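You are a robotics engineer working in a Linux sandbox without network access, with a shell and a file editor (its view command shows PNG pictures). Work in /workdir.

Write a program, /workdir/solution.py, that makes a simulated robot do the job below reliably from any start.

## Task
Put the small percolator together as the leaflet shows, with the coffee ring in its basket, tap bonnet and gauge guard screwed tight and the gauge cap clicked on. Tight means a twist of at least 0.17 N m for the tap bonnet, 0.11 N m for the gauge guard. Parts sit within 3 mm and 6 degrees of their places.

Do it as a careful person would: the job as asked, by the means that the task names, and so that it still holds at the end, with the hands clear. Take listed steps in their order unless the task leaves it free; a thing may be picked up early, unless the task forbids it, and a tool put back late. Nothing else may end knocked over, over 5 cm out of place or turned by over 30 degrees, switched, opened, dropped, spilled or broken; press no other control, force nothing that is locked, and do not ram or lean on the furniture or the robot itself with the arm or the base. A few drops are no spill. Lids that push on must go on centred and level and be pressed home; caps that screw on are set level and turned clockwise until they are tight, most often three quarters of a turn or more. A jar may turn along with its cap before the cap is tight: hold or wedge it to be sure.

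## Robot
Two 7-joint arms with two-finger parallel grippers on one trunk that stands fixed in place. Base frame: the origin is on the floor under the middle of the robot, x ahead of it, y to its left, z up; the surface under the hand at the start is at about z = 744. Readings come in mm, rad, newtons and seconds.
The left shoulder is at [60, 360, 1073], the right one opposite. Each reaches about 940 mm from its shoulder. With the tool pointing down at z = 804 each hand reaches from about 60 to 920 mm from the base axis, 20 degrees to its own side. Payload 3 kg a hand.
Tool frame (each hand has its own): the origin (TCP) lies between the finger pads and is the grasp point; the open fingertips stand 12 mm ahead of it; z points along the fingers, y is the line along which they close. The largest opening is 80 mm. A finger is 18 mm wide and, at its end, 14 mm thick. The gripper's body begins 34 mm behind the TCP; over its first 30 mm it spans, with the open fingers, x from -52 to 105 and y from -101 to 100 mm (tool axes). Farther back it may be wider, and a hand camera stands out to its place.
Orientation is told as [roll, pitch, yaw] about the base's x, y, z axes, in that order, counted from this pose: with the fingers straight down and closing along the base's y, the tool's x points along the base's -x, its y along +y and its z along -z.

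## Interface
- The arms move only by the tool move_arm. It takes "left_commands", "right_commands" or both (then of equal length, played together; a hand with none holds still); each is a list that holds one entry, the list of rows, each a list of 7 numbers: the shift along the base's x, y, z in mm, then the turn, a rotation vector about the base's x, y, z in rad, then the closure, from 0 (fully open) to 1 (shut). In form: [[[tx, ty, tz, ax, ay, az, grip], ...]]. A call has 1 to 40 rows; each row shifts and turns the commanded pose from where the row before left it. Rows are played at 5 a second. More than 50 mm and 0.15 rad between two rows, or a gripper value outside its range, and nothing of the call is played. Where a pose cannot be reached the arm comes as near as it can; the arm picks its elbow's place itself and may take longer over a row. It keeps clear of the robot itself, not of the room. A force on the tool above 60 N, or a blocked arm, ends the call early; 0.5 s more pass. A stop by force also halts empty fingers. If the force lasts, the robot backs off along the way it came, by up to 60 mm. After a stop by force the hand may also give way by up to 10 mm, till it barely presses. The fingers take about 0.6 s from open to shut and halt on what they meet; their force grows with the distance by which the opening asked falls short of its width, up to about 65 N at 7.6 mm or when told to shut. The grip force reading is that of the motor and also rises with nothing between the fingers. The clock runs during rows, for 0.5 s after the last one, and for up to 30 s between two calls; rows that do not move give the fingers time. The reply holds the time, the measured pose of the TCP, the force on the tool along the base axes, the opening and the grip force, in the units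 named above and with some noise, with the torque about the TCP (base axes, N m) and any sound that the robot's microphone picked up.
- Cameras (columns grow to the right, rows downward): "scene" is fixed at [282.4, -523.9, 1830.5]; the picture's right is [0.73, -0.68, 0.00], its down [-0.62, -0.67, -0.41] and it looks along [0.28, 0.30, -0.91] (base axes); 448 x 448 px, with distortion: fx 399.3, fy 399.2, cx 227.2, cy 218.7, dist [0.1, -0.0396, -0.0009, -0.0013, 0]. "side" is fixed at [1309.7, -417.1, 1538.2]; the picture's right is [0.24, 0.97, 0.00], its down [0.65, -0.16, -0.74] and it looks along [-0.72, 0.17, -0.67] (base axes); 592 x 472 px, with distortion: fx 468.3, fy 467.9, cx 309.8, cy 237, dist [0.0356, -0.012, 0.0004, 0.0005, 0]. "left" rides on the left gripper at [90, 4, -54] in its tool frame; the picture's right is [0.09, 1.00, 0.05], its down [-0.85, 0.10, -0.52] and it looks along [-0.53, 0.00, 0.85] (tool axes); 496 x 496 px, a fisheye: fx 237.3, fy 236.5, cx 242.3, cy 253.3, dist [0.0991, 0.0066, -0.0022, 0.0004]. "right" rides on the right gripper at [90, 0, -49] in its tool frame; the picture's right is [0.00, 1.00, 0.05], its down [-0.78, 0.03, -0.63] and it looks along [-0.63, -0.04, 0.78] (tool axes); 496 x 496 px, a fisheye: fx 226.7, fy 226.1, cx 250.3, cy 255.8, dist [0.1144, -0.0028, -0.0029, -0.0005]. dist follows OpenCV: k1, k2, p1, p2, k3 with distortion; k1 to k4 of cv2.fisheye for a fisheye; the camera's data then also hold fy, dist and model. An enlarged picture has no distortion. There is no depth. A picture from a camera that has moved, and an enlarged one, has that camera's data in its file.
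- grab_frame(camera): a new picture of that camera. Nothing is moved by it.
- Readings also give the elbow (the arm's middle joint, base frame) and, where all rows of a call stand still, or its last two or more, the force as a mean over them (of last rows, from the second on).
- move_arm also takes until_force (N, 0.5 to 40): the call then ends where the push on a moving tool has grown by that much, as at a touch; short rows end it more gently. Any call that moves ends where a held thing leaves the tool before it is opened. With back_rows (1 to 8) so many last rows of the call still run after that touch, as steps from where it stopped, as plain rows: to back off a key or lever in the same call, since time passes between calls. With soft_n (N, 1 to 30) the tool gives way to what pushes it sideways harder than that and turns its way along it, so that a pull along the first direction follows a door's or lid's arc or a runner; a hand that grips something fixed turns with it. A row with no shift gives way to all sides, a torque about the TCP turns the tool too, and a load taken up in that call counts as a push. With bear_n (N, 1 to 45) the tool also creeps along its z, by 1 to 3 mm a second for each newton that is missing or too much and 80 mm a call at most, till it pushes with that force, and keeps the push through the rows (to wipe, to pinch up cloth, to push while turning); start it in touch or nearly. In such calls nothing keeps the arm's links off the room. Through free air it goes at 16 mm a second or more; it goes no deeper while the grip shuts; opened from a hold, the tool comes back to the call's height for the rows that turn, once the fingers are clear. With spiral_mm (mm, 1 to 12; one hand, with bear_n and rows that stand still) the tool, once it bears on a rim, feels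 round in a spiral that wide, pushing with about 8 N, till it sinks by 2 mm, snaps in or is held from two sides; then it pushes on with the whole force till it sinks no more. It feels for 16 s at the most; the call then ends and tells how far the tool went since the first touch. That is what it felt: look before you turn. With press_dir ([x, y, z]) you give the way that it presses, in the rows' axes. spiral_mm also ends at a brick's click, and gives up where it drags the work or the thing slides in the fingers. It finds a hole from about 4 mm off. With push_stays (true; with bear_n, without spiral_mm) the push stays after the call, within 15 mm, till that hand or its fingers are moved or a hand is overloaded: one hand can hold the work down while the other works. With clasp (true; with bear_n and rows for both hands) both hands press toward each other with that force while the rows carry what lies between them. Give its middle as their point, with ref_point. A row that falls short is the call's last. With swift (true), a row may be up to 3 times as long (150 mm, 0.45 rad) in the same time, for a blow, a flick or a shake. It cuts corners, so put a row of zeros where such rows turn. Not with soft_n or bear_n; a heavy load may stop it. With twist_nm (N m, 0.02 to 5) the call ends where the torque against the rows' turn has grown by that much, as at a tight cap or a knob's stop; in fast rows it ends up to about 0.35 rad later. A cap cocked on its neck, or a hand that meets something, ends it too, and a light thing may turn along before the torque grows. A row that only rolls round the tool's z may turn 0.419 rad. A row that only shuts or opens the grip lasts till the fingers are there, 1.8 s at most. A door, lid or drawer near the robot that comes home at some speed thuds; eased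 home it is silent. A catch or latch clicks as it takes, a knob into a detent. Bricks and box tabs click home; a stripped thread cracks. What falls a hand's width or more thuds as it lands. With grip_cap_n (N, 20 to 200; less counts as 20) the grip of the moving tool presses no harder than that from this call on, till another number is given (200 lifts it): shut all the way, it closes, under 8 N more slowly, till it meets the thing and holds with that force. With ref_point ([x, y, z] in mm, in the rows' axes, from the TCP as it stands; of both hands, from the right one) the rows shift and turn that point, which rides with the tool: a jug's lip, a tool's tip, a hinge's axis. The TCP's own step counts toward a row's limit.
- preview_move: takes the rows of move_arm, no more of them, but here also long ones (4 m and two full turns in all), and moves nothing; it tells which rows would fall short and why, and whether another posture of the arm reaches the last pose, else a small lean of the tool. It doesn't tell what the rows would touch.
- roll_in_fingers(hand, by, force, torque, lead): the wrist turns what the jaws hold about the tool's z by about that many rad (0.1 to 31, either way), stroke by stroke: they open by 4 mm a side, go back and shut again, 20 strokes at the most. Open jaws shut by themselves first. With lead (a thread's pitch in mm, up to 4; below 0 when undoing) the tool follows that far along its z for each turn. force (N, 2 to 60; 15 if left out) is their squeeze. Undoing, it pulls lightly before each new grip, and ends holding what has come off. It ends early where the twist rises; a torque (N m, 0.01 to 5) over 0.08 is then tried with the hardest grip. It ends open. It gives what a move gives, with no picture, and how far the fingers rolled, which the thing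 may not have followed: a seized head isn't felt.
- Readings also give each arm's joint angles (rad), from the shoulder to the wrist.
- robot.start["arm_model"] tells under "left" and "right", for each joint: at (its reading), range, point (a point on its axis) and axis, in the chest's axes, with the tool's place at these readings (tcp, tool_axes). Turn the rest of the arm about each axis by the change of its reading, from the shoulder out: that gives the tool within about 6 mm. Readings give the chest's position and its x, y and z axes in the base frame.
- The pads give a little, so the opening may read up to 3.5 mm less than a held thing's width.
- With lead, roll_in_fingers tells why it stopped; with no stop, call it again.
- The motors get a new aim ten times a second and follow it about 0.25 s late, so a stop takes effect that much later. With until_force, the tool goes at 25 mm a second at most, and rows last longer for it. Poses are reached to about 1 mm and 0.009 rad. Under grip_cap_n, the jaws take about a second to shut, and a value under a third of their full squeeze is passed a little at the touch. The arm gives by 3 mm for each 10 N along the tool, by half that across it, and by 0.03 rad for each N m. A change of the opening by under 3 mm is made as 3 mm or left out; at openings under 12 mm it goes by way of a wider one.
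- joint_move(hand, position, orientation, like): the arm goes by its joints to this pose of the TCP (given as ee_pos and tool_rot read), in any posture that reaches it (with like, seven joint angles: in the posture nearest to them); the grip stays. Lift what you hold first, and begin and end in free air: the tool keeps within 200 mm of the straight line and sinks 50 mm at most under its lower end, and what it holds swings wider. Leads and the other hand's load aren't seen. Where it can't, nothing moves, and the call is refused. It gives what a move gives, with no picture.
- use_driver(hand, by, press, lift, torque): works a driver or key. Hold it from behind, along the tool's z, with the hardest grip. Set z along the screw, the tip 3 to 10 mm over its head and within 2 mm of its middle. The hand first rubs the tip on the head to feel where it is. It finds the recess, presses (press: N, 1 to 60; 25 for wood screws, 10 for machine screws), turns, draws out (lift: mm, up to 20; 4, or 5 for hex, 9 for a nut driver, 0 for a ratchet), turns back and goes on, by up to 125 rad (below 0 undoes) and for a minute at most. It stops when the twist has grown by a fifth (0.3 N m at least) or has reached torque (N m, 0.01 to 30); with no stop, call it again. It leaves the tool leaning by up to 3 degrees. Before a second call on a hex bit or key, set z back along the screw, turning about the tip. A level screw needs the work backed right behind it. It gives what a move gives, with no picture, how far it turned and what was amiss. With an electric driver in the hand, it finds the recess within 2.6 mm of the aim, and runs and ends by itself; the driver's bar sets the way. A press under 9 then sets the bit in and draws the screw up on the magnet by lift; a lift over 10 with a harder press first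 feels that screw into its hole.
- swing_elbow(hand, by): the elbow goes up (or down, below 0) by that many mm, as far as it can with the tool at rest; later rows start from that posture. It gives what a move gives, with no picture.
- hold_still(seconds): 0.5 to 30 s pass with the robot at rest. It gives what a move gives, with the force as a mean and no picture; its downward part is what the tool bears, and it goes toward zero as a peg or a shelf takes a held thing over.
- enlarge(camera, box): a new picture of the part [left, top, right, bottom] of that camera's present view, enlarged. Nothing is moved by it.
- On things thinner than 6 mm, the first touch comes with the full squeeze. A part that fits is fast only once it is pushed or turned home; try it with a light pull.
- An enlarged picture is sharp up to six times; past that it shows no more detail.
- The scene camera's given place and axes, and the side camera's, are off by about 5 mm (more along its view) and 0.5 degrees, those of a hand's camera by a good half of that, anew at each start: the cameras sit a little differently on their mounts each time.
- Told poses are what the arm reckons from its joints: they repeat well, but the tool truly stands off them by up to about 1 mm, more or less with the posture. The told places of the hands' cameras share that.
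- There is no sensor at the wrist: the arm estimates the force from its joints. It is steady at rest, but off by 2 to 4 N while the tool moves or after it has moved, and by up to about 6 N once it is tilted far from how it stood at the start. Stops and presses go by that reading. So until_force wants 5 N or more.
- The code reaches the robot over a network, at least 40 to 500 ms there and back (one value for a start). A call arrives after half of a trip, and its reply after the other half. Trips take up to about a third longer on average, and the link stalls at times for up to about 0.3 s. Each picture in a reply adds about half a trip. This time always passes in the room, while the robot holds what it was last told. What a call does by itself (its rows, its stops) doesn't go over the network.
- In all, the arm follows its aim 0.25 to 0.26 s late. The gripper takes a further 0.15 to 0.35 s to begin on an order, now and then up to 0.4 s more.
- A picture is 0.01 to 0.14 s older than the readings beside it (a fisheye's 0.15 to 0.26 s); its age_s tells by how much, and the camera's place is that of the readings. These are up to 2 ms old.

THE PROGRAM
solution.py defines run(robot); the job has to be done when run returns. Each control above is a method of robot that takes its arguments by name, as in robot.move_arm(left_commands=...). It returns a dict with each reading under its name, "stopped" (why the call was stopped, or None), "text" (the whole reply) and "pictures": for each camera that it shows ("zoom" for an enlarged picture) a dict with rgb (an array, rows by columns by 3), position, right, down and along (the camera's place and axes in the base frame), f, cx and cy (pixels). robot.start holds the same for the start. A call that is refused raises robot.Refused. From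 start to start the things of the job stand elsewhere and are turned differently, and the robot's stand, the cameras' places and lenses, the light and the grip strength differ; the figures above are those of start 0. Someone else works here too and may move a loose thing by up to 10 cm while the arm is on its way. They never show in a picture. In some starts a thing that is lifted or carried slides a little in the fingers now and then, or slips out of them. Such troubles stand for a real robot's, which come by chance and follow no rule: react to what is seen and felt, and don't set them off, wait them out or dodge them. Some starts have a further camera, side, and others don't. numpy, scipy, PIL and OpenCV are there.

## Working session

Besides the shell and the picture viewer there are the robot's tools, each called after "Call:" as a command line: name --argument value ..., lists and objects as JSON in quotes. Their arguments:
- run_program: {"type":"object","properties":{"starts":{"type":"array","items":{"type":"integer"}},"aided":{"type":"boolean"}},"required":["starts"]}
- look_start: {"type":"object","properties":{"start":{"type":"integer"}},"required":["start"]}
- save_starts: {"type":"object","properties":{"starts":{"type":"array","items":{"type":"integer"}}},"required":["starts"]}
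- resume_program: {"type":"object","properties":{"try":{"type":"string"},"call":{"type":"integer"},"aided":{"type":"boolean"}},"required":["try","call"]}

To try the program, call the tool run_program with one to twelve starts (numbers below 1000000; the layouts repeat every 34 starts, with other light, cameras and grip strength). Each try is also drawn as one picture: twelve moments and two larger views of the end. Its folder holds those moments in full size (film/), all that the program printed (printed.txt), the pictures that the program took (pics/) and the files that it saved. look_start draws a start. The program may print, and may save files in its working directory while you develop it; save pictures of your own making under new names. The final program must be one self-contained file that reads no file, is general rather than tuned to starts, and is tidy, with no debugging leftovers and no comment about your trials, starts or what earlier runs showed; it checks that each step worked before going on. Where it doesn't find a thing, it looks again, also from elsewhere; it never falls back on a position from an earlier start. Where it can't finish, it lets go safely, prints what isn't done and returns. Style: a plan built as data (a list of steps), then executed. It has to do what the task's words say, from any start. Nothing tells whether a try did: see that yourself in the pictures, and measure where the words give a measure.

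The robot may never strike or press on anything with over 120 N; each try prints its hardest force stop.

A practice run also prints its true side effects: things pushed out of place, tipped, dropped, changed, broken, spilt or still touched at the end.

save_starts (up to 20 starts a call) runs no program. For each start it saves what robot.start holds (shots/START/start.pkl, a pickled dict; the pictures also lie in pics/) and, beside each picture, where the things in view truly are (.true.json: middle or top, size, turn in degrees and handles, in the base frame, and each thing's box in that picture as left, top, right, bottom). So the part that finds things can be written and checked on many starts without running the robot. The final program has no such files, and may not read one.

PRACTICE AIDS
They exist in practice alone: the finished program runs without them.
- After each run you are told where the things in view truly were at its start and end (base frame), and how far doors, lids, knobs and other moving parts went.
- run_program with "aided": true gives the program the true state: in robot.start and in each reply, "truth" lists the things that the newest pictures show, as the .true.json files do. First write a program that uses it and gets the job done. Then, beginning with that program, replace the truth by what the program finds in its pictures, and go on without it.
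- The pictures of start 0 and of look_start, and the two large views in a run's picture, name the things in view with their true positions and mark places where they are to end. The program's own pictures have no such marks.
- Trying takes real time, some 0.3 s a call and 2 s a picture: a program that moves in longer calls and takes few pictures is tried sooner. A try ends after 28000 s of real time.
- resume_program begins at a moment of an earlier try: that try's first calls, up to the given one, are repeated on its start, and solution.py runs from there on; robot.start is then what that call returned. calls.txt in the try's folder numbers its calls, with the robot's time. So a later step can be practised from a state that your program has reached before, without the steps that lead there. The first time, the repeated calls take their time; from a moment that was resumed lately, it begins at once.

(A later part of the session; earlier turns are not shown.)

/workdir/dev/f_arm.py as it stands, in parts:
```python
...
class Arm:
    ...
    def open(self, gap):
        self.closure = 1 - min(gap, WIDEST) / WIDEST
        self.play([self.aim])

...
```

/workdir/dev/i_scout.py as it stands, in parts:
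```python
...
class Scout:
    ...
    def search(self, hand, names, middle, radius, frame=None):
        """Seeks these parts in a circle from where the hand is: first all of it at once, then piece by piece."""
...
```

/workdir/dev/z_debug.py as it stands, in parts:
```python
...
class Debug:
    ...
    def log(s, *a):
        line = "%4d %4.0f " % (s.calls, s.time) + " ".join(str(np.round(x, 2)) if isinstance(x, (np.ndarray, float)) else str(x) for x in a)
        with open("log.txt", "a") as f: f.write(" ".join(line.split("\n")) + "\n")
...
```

```bash
cd /workdir && cat dev/z_debug.py && cat > rg.py <<'EOF'
import sys,re,numpy as np
def arr(s): return np.array([float(x) for x in s.split()])
for d in sys.argv[1:]:
    L=open(d+'/log.txt').read().split('\n')
    try: i=next(k for k,l in enumerate(L) if 'STEP fit coffee ring' in l)
    except StopIteration: continue
    j=next((k for k in range(i+1,len(L)) if 'STEP' in L[k]),len(L))
    b=[l for l in L[:i] if 'TRUE' in l]
    b=arr(re.search(r'TRUE \[(.*?)\]',b[-1]).group(1)) if b else np.zeros(3)
    seg=L[i:j]
    T=[l for l in seg if 'TRUE' in l]
    plan=[l for l in seg if ' plan ' in l][-1]
    put=arr(re.findall(r'\[(.*?)\]',plan)[1])
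    fac=[re.search(r'FACING (\S+)',l).group(1) for l in seg if 'FACING' in l]
    gap=[re.search(r'gap (\S+)',l).group(1) for l in seg if 'shut gap' in l]
    out=[]
    for l in T:
        p=arr(re.search(r'TRUE \[(.*?)\]',l).group(1)); py=float(l.split()[-1])
        a=np.radians(py-put[0]); v=(p-b)[:2]
        out.append((np.array([np.cos(a)*v[0]-np.sin(a)*v[1],np.sin(a)*v[0]+np.cos(a)*v[1]]).round(1),p[2],re.search(r'tilt (\S+)',l).group(1)))
    rel=[o for o in out if o[1]>180]; fin=out[-1]
    ms=[re.search(r'm (\S+)',l).group(1) for l in seg if ' held ' in l]
    print(d[5:],plan.split()[3],put,'fac',fac,'gap',gap,'rel',*(rel[-1] if rel else ()),'fin',fin[0],' '.join(ms))
EOF
python3 rg.py runs/034_start* runs/035_start* runs/040_start*
```

```text
import pickle, traceback
np.set_printoptions(suppress=True)
TRUE = {"pump stem": "pump stem", "stem spring": "stem spring", "basket": "coffee basket", "coffee ring": "coffee filter ring",
        "spreader plate": "spreader plate", "lid": "percolator lid", "seat cup": "tap seat cup", "tap spring": "tap spring",
        "bonnet": "tap bonnet", "gauge guard": "gauge guard", "sight tube": "sight tube", "gauge cap": "gauge cap"}
def world_of(T):
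    W = {}
    for n, m in TRUE.items():
        if m in T:
            t = T[m]
            R = turn(rad(t["yaw"]) * UP) @ turn(vec(0, rad(t["tilt"]) * (t["tilt"] > 25), 0))
            W[n] = Pose(vec(*t["centre"]) - R[:, 2] * t["size"][2] / 2, R)
    if "small percolator" in T:
        t = T["small percolator"]; a = rad(t["yaw"])
        W["percolator"] = upright((t["centre"][0] - 28.5 * sin(a), t["centre"][1] + 28.5 * cos(a), t["foot_top_z"][0]), a - pi / 2)
    for n in TRAYS:
        if n in T: W[n] = upright((*T[n]["centre"][:2], T[n]["foot_top_z"][0]), rad(T[n]["yaw"] + 90))
    return W
def flat(p): return None if p is None else (p.p, p.R)
class Debug:
    def __init__(s): s.lines, s.T, s.time, s.calls, s.views, s.fits, s.last, s.raw = [], {}, 0.0, 0, {}, [], None, {}
    def wrap(s, robot):
        s.states = {}
        class Proxy:
            start, Refused = robot.start, robot.Refused
            def __getattr__(_, name):
                def call(**k):
                    r = getattr(robot, name)(**k); s.calls += 1; s.last = r
                    s.time = r.get("time", s.time)
                    if r.get("pictures"): s.T.update({t["name"]: t for t in r.get("truth") or []})
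                    return r
                return call
        s.T.update({t["name"]: t for t in robot.start.get("truth") or []})
        return Proxy()
    def log(s, *a):
        line = "%4d %4.0f " % (s.calls, s.time) + " ".join(str(np.round(x, 2)) if isinstance(x, (np.ndarray, float)) else str(x) for x in a)
        with open("log.txt", "a") as f: f.write(" ".join(line.split("\n")) + "\n")
    def dump(s, job, step):
        st = {k: v for k, v in job.robot.start.items() if k in ("arm_model", "chest axes", "chest position")}
        st["pictures"] = {h.side: {k: v for k, v in job.robot.start["pictures"][h.side].items() if k != "rgb"} for h in job.hands}
        sc = job.scene
        s.states[step[:2]] = (s.calls, st, sc.table, {k: flat(v) for k, v in sc.poses.items()}, list(sc.seated),
                              [(flat(h.bracket), flat(h.mount), flat(h.aim), h.closure, {k: v for k, v in h.reply.items() if k.startswith(h.side) or k == "stopped"}) for h in job.hands])
    def acted(s, arm, control, k):
        r = arm.reply; heard = [l for l in r["text"].split("\n") if l.startswith("heard")]
        if r["stopped"] or heard: s.log("   >", control, str(r["stopped"])[:300], *heard)
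    def shot(s, hand, view):
        pic = list(s.last["pictures"].values())[0]; view.id = s.calls
        s.views[view.id] = ({k: v for k, v in pic.items() if k != "rgb"}, flat(hand.mount), round(hand.gap), flat(view.tool), s.last.get("truth"), len(s.views) + 1)
    def fit(s, tag, name, fit, guess, tool=None, at=None):
        W = world_of(s.T); at = SHAPES[name].height / 2 * UP if at is None else at
        R = np.eye(3) if tool is None else turn(stance_of(tool).yaw * UP)
        err = "err %s" % np.round((fit.pose.out(at) - W[name].out(at)) @ R, 1) if name in W else ""
        s.log("   ", tag, name, "m %.2f s %.2f" % (fit.match, fit.sight), "d", np.round((fit.pose.out(at) - guess.out(at)) @ R, 1), "lean %.1f" % np.degrees(fit.pose.lean), err, "#%d" % len(s.fits))
        s.fits.append((tag, name, s.raw.get(id(fit), (None, None))[1], flat(fit.pose), fit.match)); s.raw.clear()
    def truly(s, part):
        W = world_of(s.T)
        if part.name in W and POT in W:
            t = s.T[TRUE[part.name]]; s.log("   TRUE", W[POT].into(W[part.name].p) - part.seat, "tilt", t["tilt"], "yaw", t["yaw"], "pot", W[POT].p, s.T["small percolator"]["yaw"])
    def scene(s, scene):
        W = world_of(s.T); s.log("SCENE table", scene.table, *["%s %s" % (n, np.round(p.p - W[n].p, 1) if n in W else np.round(p.p)) for n, p in scene.poses.items()])
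D = Debug()
NAMES = {id(v): k for k, v in SHAPES.items()}
_solve = Fitting.solve
def solve(self, reach):
    fit = _solve(self, reach)
    D.raw[id(fit)] = fit, (flat(self.about @ self.within), [(getattr(v, "id", None), [(NAMES[id(a)], flat(b)) for a, b in v.covers[1:]]) for v in self.views], self.doubt,
                      [(NAMES[id(a)], flat(b)) for a, b in self.things], flat(self.about), reach)
    return fit
Fitting.solve = solve
_run = run
def run(robot):
    try: _run(robot)
    except Exception: print(traceback.format_exc()[-900:]); D.log(traceback.format_exc())
    D.log("END"); pickle.dump((D.views, D.fits), open("debug.pkl", "wb")); pickle.dump(D.states, open("states.pkl", "wb"))
035_start10 right [120.  -0. -22.] fac ['-1.16'] gap ['34.7'] rel [-1.  -1.7] 210.0 1 fin [-0.5 -0.9] 0.85 0.82 0.79 0.84
035_start11 right [105.   0. -22.] fac ['-1.03'] gap ['34.4'] rel [-0.3 -1. ] 210.0 1 fin [ 1.7 -1.5] 0.87 0.81 0.74 0.81
035_start15 right [150.   0. -22.] fac ['-2.47'] gap ['34.3'] rel [-0.  0.] 210.0 1 fin [-0.  0.] 0.80 0.71 0.82 0.79
035_start17 right [15. -0. 22.] fac ['-0.43'] gap ['34.2'] rel [-1.4  2.5] 209.0 0 fin [-0.5  2.2] 0.47 0.47 0.38 0.56
035_start25 right [120.   0. -22.] fac ['-0.6'] gap ['34.5'] rel [ 0. -0.] 210.0 1 fin [ 0. -0.] 0.81 0.78 0.79 0.81
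035_start39 right [ 90.  -0. -22.] fac ['-0.79'] gap ['34.2'] rel [ 1. -1.] 209.0 1 fin [ 1. -1.] 0.85 0.71 0.76 0.83
035_start43 right [ 0.  0. 22.] fac ['2.1'] gap ['34.0'] rel [-0.  1.] 208.0 0 fin [0. 0.] 0.52 0.39 0.38 0.53
035_start93 right [120.   0. -22.] fac ['-1.57'] gap ['34.2'] rel [ 0. -0.] 208.0 1 fin [0.5 0.9] 0.79 0.68 0.80 0.75
040_start18 right [15.  0. 22.] fac ['0.71'] gap ['34.1'] rel [-1.4  2.5] 209.0 0 fin [-5.5  2.5] 0.50 0.45 0.46 0.53
040_start19 right [15.  0. 22.] fac ['3.11'] gap ['34.1'] rel [0.5 1.9] 208.0 0 fin [-6.1  0.6] 0.54 0.34 0.33 0.56
040_start22 right [30.  0. 22.] fac ['-0.19'] gap ['33.8'] rel [0.5 0.9] 209.0 1 fin [ 0.4 -1.4] 0.48 0.39 0.42 0.55
040_start23 right [150.   0. -22.] fac ['-0.63'] gap ['34.6'] rel [-0.  0.] 210.0 1 fin [-0.  0.] 0.85 0.85 0.80 0.82
040_start24 right [150.   0. -22.] fac ['-1.65'] gap ['34.7'] rel [-0.9 -0.5] 209.0 1 fin [-0.9 -0.5] 0.78 0.67 0.81 0.76
040_start26 right [-45.   0. -22.] fac ['-1.47'] gap ['34.3'] rel [-0.7 -0.7] 209.0 1 fin [0. 0.] 0.82 0.71 0.81 0.83
040_start30 right [-105.    0.  -22.] fac ['0.55'] gap ['34.0'] rel [0. 0.] 209.0 1 fin [0. 0.] 0.83 0.75 0.81 0.84
040_start32 right [105.   0. -22.] fac ['-0.29'] gap ['34.4'] rel [-0.  0.] 210.0 1 fin [-0.  0.] 0.87 0.81 0.79 0.83
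040_start33 right [30.  0. 22.] fac ['1.28'] gap ['34.7'] rel [0.5 0.9] 210.0 0 fin [0.5 0.9] 0.56 0.44 0.44 0.55
040_start61 right [-30.   0.  22.] fac ['3.91'] gap ['34.2'] rel [-0.5  0.9] 208.0 0 fin [0.4 1.4] 0.53 0.49 0.42 0.57
040_start62 right [120.   0. -22.] fac ['0.69'] gap ['34.2'] rel [-0.  0.] 208.0 1 fin [1.4 0.4] 0.76 0.65 0.77 0.75
040_start63 right [15.  0. 22.] fac ['1.49'] gap ['34.0'] rel [-2.7 -2.4] 206.0 4 fin [-8.1 -3. ] 0.54 0.43 0.40 0.52
```

```bash
cd /workdir && cat dbg.py && COLS=4 SIZE=330 CROP=0 python3 dbg.py 040_start63:113,114,116,119 040_start18:94,95,97,100 040_start19:70,71,73,76
```

```text
from lib import *
def P(f): return None if f is None else Pose(*f)
class Run:
    def __init__(s,d):
        s.d=d if d.startswith('runs') else glob.glob(f'runs/{d}')[0]
        s.views,s.fits=load(s.d+'/debug.pkl')
        num=lambda g:int(os.path.basename(g).split('_')[0])
        s.files=sorted([g for g in glob.glob(s.d+'/pics/*.png') if num(g)],key=num)
    def view(s,i,extra=()):
        meta,mount,gap,tool,tr,n=s.views[i]
        f=s.files[n-1]
        v=View({**meta,'rgb':cv2.imread(f)[:,:,::-1].copy()},P(mount),[(hand_shape(gap),P(tool))]+[(SHAPES[a],P(b)) for a,b in extra])
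        v.tool,v.gap,v.truth=P(tool),gap,world_of(tr) if tr else {}
        return v
    def fitting(s,k):
        tag,name,(guess,vs,doubt,things,about,reach),pose,match=s.fits[k]
        return Fitting(SHAPES[name],P(guess),[s.view(i,e) for i,e in vs],doubt,[(SHAPES[a],P(b)) for a,b in things],P(about)),reach,P(pose)
    def pic(s,k,crop=25,pose=None,which=-1,bare=False):
        F,reach,p=s.fitting(k); v=F.views[which]
        im=draw(v,[] if bare else [(F.shape,pose or p)],1,F.things,crop).copy()
        cv2.putText(im,f'#{k} {s.fits[k][0]} {s.fits[k][4]:.2f}',(3,14),0,.5,(0,255,255),1); return im
if __name__=='__main__':
    ims=[]; crop=int(os.environ.get('CROP',40)); size=int(os.environ.get('SIZE',330))
    for a in sys.argv[1:]:
        d,ks=a.split(':'); r=Run(d)
        ims+=[r.pic(int(k.rstrip('b')),crop,bare=k.endswith('b')) for k in ks.split(',')]
    mont(ims,'v/dbg.png',min(len(ims),int(os.environ.get('COLS',4))),(size,size))
```

View /workdir/v/dbg.png

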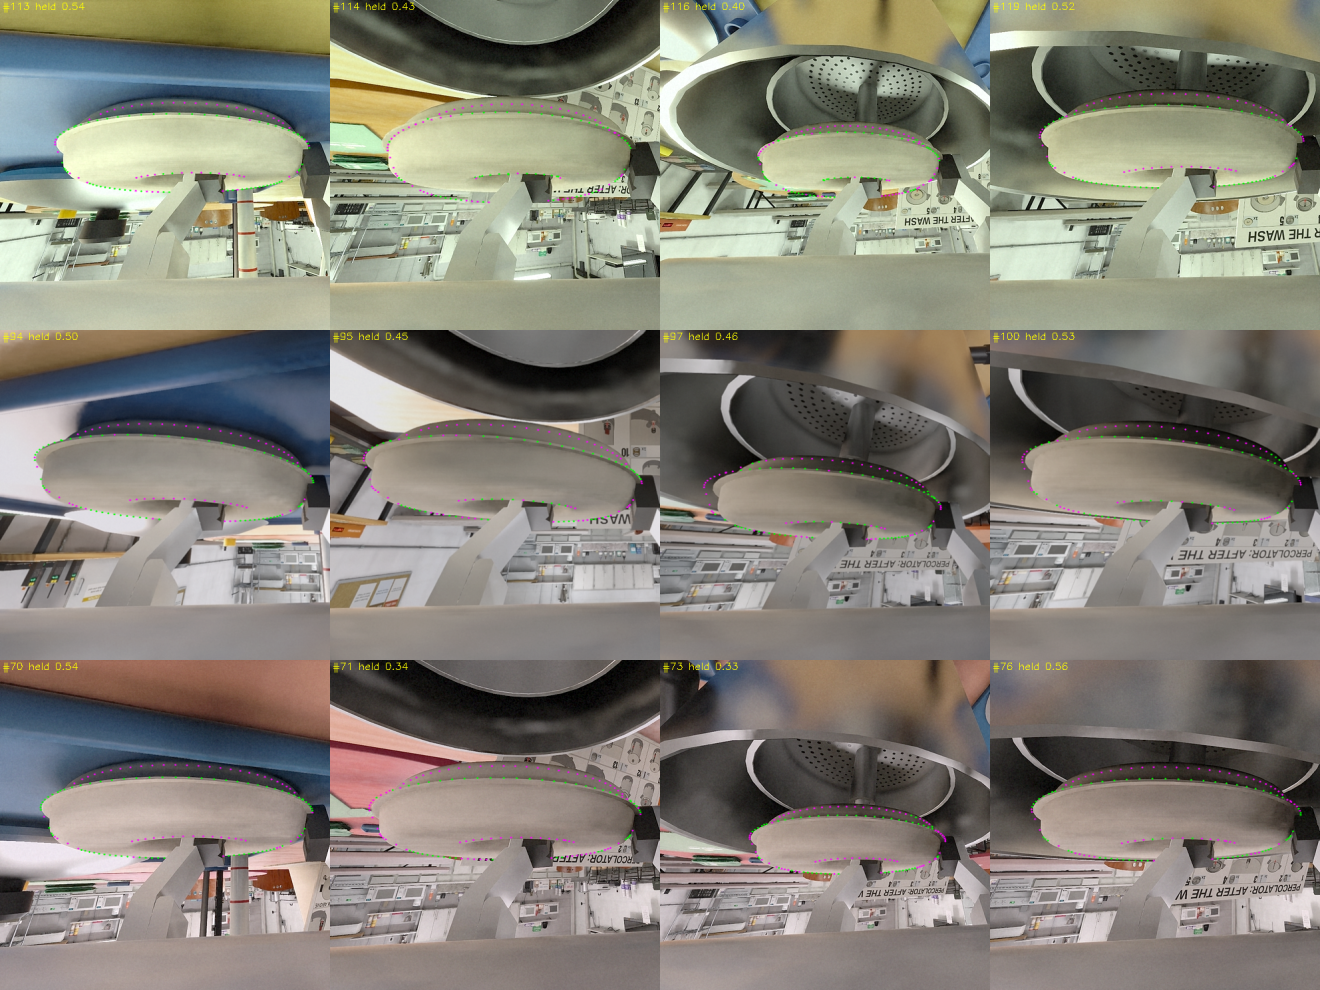

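```bash
cd /workdir && cat dev/d_vision.py dev/e_plan.py
```

```text
# ---------------------------------------------------------------- vision

RANDOM = np.random.default_rng(0)
FAINT, SEEN, SURE = 0.3, 0.48, 0.6  # grades of how well a picture bears out a shape


class View:
    """A picture with its camera; `covers` are the (shape, pose) pairs that block its sight."""

    def __init__(self, picture, mount=ORIGIN, covers=()):
        axes = np.c_[picture["right"], picture["down"], picture["along"]]
        self.camera = Pose(np.array(picture["position"], float), Rotation.from_matrix(axes).as_matrix()) @ mount
        self.eye, self.rgb, self.covers = self.camera.p, picture["rgb"], list(covers)
        self.focal, self.centre = vec(picture["f"], picture.get("fy", picture["f"])), vec(picture["cx"], picture["cy"])
        self.fisheye, self.dist = picture.get("model") == "fisheye", picture.get("dist")
        self.size, self.fields, self.tool = np.array(self.rgb.shape[1::-1]), {}, None

    def project(self, points):
        x, y, z = np.moveaxis(self.camera.into(points).astype(np.float32), -1, 0)
        if self.fisheye:
            r = np.hypot(x, y) + 1e-6
            angle = np.arctan2(r, z).clip(0, 1.4)
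            scale = angle * np.polyval(np.float32([*self.dist[::-1], 1]), angle * angle) / r
        else:
            scale = 1 / z.clip(1)
            if self.dist is not None:
                square = ((x * x + y * y) * scale * scale).clip(0, 1)
                scale *= 1 + square * (float(self.dist[0]) + square * float(self.dist[1]))
        return np.stack([x * scale, y * scale], -1) * np.float32(self.focal) + np.float32(self.centre)

    def shows(self, points, things=()):
        """Which points lie in the picture and behind none of the covers and things."""
        shown = (np.abs(self.project(points) - self.size / 2) < self.size / 2 - 3).all(1)
        shown &= unit(points - self.eye) @ self.camera.axis > 0.5
        for shape, pose in self.covers + list(things):
            shown[shown] = ~shape.hides(pose.into(self.eye), pose.into(points[shown]))
        return shown

    def scale(self, point):
        """Pixels to the mm at this point."""
        return self.focal[0] / max(norm(point - self.eye), 30)

    @cached_property
    def colours(self):
        """For each colour a map, from 0 to 1, of where it shows."""
        r, g, b = np.log(np.moveaxis(self.rgb, 2, 0) + np.float32(8))
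        yellow, bright = (r + g) / 2 - b, self.rgb.max(2) / np.float32(np.percentile(self.rgb.max(2), 80) + 1)
        margins = {"blue": [b - r - 0.15], "warm": [r - b - 0.12], "red": [r - g - 0.34],
                   "gold": [yellow - 0.28, 0.55 - r + g], "black": [0.55 - bright, yellow + 0.25],
                   "grey": [0.25 - np.abs(yellow - 0.03), bright - 0.35]}
        return {colour: (0.5 + 5 * np.min(margin, 0)).clip(0, 1) for colour, margin in margins.items()}

    def colour(self, colour, points):
        return cv2.remap(self.colours[colour], self.project(points), None, cv2.INTER_LINEAR)

    @cached_property
    def contours(self):
        """At each edge pixel, the edge's direction as a doubled angle, weighted by its strength."""
        image = cv2.GaussianBlur(np.sqrt(self.rgb.astype(np.float32) + 6), (0, 0), 0.9)
        dx, dy = cv2.Scharr(image, -1, 1, 0), cv2.Scharr(image, -1, 0, 1)
        doubled = np.sum((dx + 1j * dy) ** 2, 2)
        slope = np.sqrt(doubled)
        slope /= max(np.percentile(np.abs(slope[self.rgb.max(2) > 12]), 30), 0.5)
        edges = cv2.Canny(np.int16(30 * slope.real), np.int16(30 * slope.imag), 70, 130, L2gradient=True) > 0
        crisp = cv2.morphologyEx(np.abs(slope), cv2.MORPH_TOPHAT, np.ones((7, 7))) / 4.5
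        doubled *= edges * crisp ** 3 / (1 + crisp ** 3) / (np.abs(doubled) + 1e-6)
        return np.dstack([doubled.real, doubled.imag]).astype(np.float32)

    def field(self, blur):
        grade = round(2 * np.log2(np.clip(blur, 1, 20)))
        if grade not in self.fields:
            blur = 2 ** (grade / 2)
            spread = cv2.GaussianBlur(self.contours, (0, 0), blur) * np.float32(2.6 * blur)
            self.fields[grade] = spread / np.maximum(np.hypot(spread[..., :1], spread[..., 1:]), 1)
        return self.fields[grade]

    def match(self, points, tangents, blur):
        """From -1 to 1: how well the picture's edges bear out each of these rows of edge points."""
        at = self.project(points)
        dx, dy = np.moveaxis(self.project(points + tangents) - at, -1, 0)
        seen = cv2.remap(self.field(blur), at, None, cv2.INTER_LINEAR)
        return (seen[..., 0] * (dy * dy - dx * dx) - 2 * seen[..., 1] * dx * dy) / (dx * dx + dy * dy + 1e-9)


@dataclass(frozen=True)
class Fit:
    pose: Pose
    match: float  # the share of the edges in sight that the pictures bear out
    sight: float  # the share of the edges that are in sight
    count: int = 0       # their number
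    colour: float = 1.0  # less than 1 if the shape's colours do not show

    def likeness(self, weight):
        """The match, with this weight given to the colours."""
        return self.match * (1 - weight * (1 - self.colour))


def best_of(fits, weight=0.0):
    return max(fits, key=lambda fit: fit.likeness(weight), default=Fit(ORIGIN, 0.0, 0.0))


def edges_in_sight(shape, pose, view, things):
    points, tangents = shape.edges(pose.into(view.eye))
    shown = view.shows(pose.out(points), things)
    return points[shown], tangents[shown], shown.mean() if len(shown) else 0.0


class Fitting:
    """Seeks the pose near a guess at which a shape's edges lie on those of the views.

    `doubt` tells how far it may shift along and turn about each axis of the frame `about`.
    A change holds these six amounts as multiples of the doubt."""

    def __init__(self, shape, guess, views, doubt, things=(), about=None):
        self.shape, self.views, self.things, self.doubt = shape, views, things, np.array(doubt, float)
        self.about = about or Pose(guess.out(shape.middle))
        self.within = self.about.inverse() @ guess

    def pose(self, change):
        change = change * self.doubt
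        pose = self.about @ Pose(change[:3], turn(change[3:])) @ self.within
        return Pose(pose.p, turn(rotvec(pose.R)))

    def gather(self, change):
        """Takes the edges in sight, and how far a change moves each of them across the picture."""
        pose, self.edges, self.sight, self.count, effects = self.pose(change), [], 0.0, 0, []
        for view in self.views:
            points, tangents, share = edges_in_sight(self.shape, pose, view, self.things)
            if len(points) > 8:
                every, self.sight, self.count = ceil(len(points) / 200), max(self.sight, share), self.count + len(points)
                points, tangents = points[::every], tangents[::every]
                across = unit(np.cross(tangents, points - pose.into(view.eye)))
                self.edges.append((view, points, tangents, across, view.scale(pose.out(points).mean(0))))
                across = across @ pose.R.T @ self.about.R
                effects.append(np.c_[across, np.cross(self.about.into(pose.out(points)), across)] * self.doubt)
        self.effect = np.concatenate(effects) if effects else None
        return bool(effects)

    def matches(self, changes, blur):
        changes = changes * self.doubt
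        R = self.about.R @ turn(changes[:, 3:])
        p, R = self.about.out(changes[:, :3]) + R @ self.within.p, (R @ self.within.R).transpose(0, 2, 1)
        return np.concatenate([view.match(p[:, None] + points @ R, tangents @ R, blur * scale)
                               for view, points, tangents, _, scale in self.edges], 1)

    def polish(self, change):
        """Draws each edge to the nearest one in its picture."""
        pose, steps, weights, misses = self.pose(change), span(-3, 3, 0.5)[:, None], [], []
        for view, points, tangents, across, scale in self.edges:
            width = max(self.shape.rough, 1 / scale)
            seen = view.match(pose.out(points + width * steps[..., None] * across), tangents @ pose.R.T, width * scale / 2)
            seen = seen.clip(1e-3) ** 2 * np.exp(-steps ** 2 / 4)
            weights.append(0.15 * np.sqrt(seen.max(0)) / width ** 2)
            misses.append(width * np.sum(seen * steps, 0) / seen.sum(0))
        pull, hold = self.effect.T * np.concatenate(weights), 2 / (2 + change ** 2)
        return change + np.linalg.solve(pull @ self.effect + np.diag(hold), pull @ np.concatenate(misses) - hold * change)

    def coloured(self, pose):
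        shares = [1.0]
        for colour, points in self.shape.spots:
            points, seen = pose.out(points), []
            for view in self.views:
                shown = view.shows(points + 13 * unit(view.eye - points), [*self.things, (self.shape, pose)])
                seen += list(view.colour(colour, points[None])[0][shown])
            shares += [np.mean(seen) / 0.5] if len(seen) > 2 else []
        return min(shares)

    def solve(self, reach):
        """`reach` is how far off the edges may be; a random search narrows down from there."""
        best = np.zeros((1, 6))
        for stage, radius in enumerate(np.geomspace(reach, 0.4, 3 + ceil(2.2 * np.log(reach / 0.4)))):
            if stage % 3 == 0 and not self.gather(best[0]):
                return Fit(self.pose(best[0]), 0.0, 0.0)
            firmness = self.effect.T @ self.effect * 4 / len(self.effect) / radius ** 2 + np.eye(6) * reach / radius
            jumps = RANDOM.multivariate_normal(np.zeros(6), np.linalg.inv(firmness), 90 if stage else 300)
            parents = np.r_[best, np.zeros((1, 6))]
            changes = np.r_[parents, np.resize(parents, jumps.shape) + jumps]
            match = self.matches(changes, max(self.shape.rough, 0.35 * radius)).mean(1)
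            best = changes[np.argsort(0.012 * np.log1p(changes ** 2).sum(1) - match)[:7]]
        change = best[0]
        for _ in range(5):
            change = self.polish(change)
        match = float(self.matches(change[None], self.shape.rough).mean())
        return Fit(self.pose(change), match, self.sight, self.count, self.coloured(self.pose(change)))


def scan(shape, places, rests, views, blur, count):
    """The best few of all the poses made of one of the places and one of the rests."""
    total = np.zeros((len(rests), len(places)))
    for view in views:
        known = {}
        for row, rest in zip(total, rests):
            middles = places + rest.out(shape.middle)
            eyes = (view.eye - middles) @ rest.R
            keys = np.rint(np.c_[5 * unit(eyes), 2 * np.log(norm(eyes))]) @ (1, 16, 256, 4096)
            for key in np.unique(keys):
                group = np.flatnonzero(keys == key)[:30000]
                if key not in known:
                    points, tangents = shape.edges(shape.middle + eyes[group].mean(0))
                    some = np.linspace(0, len(points) - 1, 48).astype(int)
                    known[key] = points[some], tangents[some]
                points, tangents = known[key]
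                row[group] += view.match(places[group, None] + rest.out(points), tangents @ rest.R.T,
                                         blur * view.scale(middles[group[0]])).mean(1)
                for colour, spots in shape.spots:
                    row[group] += view.colour(colour, places[group, None] + rest.out(spots)).mean(1).clip(0, 0.6)
    found = []
    for _ in range(min(count, total.size)):
        i, j = np.unravel_index(total.argmax(), total.shape)
        found.append(rests[i].shifted(places[j]))
        for row, rest in zip(total, rests):
            if np.trace(rest.R.T @ rests[i].R) > 2.4:
                row[norm(places - places[j]) < max(4 * blur, 0.4 * shape.radius)] = -9
    return found


# ---------------------------------------------------------------- planning

WIDEST = 80.0
EMPTY = 1.5     # shut fingers that are nearer to each other hold nothing
PAD = 3.5       # the pads' middle lies this far ahead of the TCP
RELEASE = 8.0   # the fingers open by this much to let go
HOVER = 8.0     # a part is lined up this far over what it goes onto
CLEAR = 185.0   # this far over the table the hand clears all loose parts
HIGH = 335.0    # and this far it clears everything
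HAND = np.concatenate([
    box_points((-21, -101, -60), (21, 101, -34), 14), box_points((-29, -101, -105), (29, 101, -70), 18),
    box_points((-52, -17, -82), (-30, 17, -44), 13), box_points((30, -26, -92), (107, 26, -46), 15),
    (46 * level(span(0, 2 * pi, 0.3)) + span(-230, -110, 20)[:, None, None] * UP).reshape(-1, 3),
    box_points((-25, -88, -160), (25, 88, -125), 25)])
YAWS, FINE_YAWS = np.arange(24) * pi / 12, np.arange(72) * pi / 36
TILTS = np.radians([-54, -48, -42, -36, -29, -22, -15, -8, 0, 8, 15, 22, 28])


def finger_points(inner, outer):
    """The room that both fingers take at openings between inner and outer."""
    one = np.concatenate([
        box_points((-9, inner / 2 + 3, -5), (9, outer / 2 + 14, 12), 4.5),
        box_points((-10, inner / 2 + 12, -34), (10, outer / 2 + 25, -16), 7)])
    return np.r_[one, one * vec(1, -1, 1)]


class Relief:
    """How high things stand over the table, as a map."""

    CELL, CORNER, SIZE = 2.0, vec(-100, -1000), (700, 1000)

    def __init__(self, table, clouds):
        points = np.concatenate([np.zeros((1, 3)), *clouds])
        self.maps = {0: np.full(self.SIZE, table, np.float32)}
        np.maximum.at(self.maps[0], self.cells(points), points[:, 2].astype(np.float32))

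    def cells(self, points):
        index = np.rint((points[..., :2] - self.CORNER) / self.CELL).astype(int)
        return index[..., 0].clip(0, self.SIZE[0] - 1), index[..., 1].clip(0, self.SIZE[1] - 1)

    def lack(self, points, aside, above):
        """By how much each set of points must rise to keep these distances."""
        if aside not in self.maps:
            size = 2 * ceil(aside / self.CELL) + 1
            disc = cv2.getStructuringElement(cv2.MORPH_ELLIPSE, (size, size))
            self.maps[aside] = cv2.dilate(self.maps[0], disc)
        return np.max(self.maps[aside][self.cells(points)] + above - points[..., 2], -1)


@dataclass(frozen=True)
class Stance:
    """A pose of one hand, and how awkward it is."""
    p: np.ndarray
    yaw: float
    roll: float = 0.0
    tilt: float = 0.0
    cost: float = 0.0

    @property
    def angles(self):
        return vec(self.yaw, self.roll, self.tilt)

    @cached_property
    def pose(self):
        return Pose(self.p, attitude(self.angles))

    def shifted(self, shift):
        return replace(self, p=self.p + shift)

    def distance(self, other):
        return norm(self.p - other.p) + 100 * norm(wrap(self.angles - other.angles))


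def stance_of(pose):
    return Stance(pose.p, *Rotation.from_matrix(pose.R @ TOOL_DOWN).as_euler("ZXY") * (1, 1, -1))


def righting(held):
    """The hand's roll and tilt at which a part held like this is upright."""
    x, y, z = held.axis
    return np.arcsin(y), atan2(-x, -z)


def load_of(part, held):
    return np.r_[finger_points(part.width, part.width), held.out(part.shape.cloud[::7])]


def carried(points, p, R):
    return p[:, None] + points @ R.transpose(0, 2, 1)


def rate(chain, relief, p, angles, fingers, rise, top):
    """The stances that can be had at most `rise` above p and left upward to `top`, best first."""
    R = attitude(angles)
    hand, tips = carried(HAND, p, R), carried(fingers, p, R)
    lack = np.maximum(relief.lack(hand, 5, 3.5), relief.lack(tips, 2, 1.2)).clip(0)
    keep = (lack <= rise) & (norm(p - chain.shoulder) < 1050)
    if not keep.any():
        return []
    cramped = ((relief.lack(hand, 14, 9) > lack).astype(float) + (relief.lack(hand, 9, 5) > lack)
               + 1.5 * (relief.lack(tips, 5, 0) > lack + 3))[keep]
    p, angles, lack = (p + lack[:, None] * UP)[keep], angles[keep], lack[keep]
    angles[:, 0] = chain.unwrap(p, angles[:, 0])
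    q, slack = chain.posture(p, angles)
    high = np.c_[p[:, :2], np.maximum(p[:, 2] + 30, np.broadcast_to(top, keep.shape)[keep])]
    slack = np.minimum(slack, chain.posture(high, angles)[1] + 0.04)
    arm = chain.underside(q)
    fine = (slack > 0.08) & (relief.lack(arm, 14, 5) <= 0)
    across = (0.3 - p[:, 1] / chain.shoulder[1]).clip(0)
    cost = (cramped + (relief.lack(arm, 30, 30) > 0) + (norm(angles[:, 1:] * (2, 1)) / rad(20)) ** 2
            + 4 * lack / (rise + 2) + 2 * (1 - slack / 0.4).clip(0) ** 2
            + 0.03 * q[:, 6] ** 2 + 0.5 * q[:, 4] ** 2 + 2 * across ** 2)
    return [Stance(p[i], *angles[i], cost[i]) for i in np.argsort(cost) if fine[i]]


def arch(heights):
    """The lowest profile without dips that lies over all these heights."""
    n = np.arange(len(heights))
    i, j, k = n[:, None, None], n[None, :, None], n[None, None, :]
    chord = heights[i] + (heights[j] - heights[i]) * (k - i) / np.maximum(j - i, 1)
    return np.where((i <= k) & (k <= j), chord, -np.inf).max((0, 1))


def route(chain, relief, start, goal, load):
    """Stances that lead up from start, over everything and down to goal, or None."""
    first, last = (replace(end, yaw=chain.unwrap(end.p, end.yaw)).angles for end in (start, goal))
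    count = 2 + int(max(norm(goal.p - start.p) / 32, norm(last - first) / 0.12))
    share, angles = np.linspace(0, 1, count), np.linspace(first, last, count)
    R, points = attitude(angles), np.r_[HAND, load]
    for margin, pull in ((26, 0), (26, 70), (26, -70), (14, 0), (14, 70), (14, 140), (9, 40)):
        p = np.linspace(start.p, goal.p, count)
        p -= (pull * np.sin(pi * share))[:, None] * level(heading(p - chain.shoulder))
        lack = np.maximum(relief.lack(carried(points, p, R), margin, margin), 0)
        p[:, 2] += np.maximum.reduce([np.r_[0, lack[:-1]], lack, np.r_[lack[1:], 0]])
        for _ in range(3):
            p[:, 2] = arch(p[:, 2])
            q, slack = chain.posture(p, angles)
            lack = relief.lack(chain.underside(q), margin, margin).clip(0)
            p[:, 2] += 1.5 * lack
            if slack.min() < 0.02 or not lack.any():
                break
        if slack.min() >= 0.02 and not lack.any():
            return [Stance(place, *turned) for place, turned in zip(p, angles)] + [goal]
    return None
```

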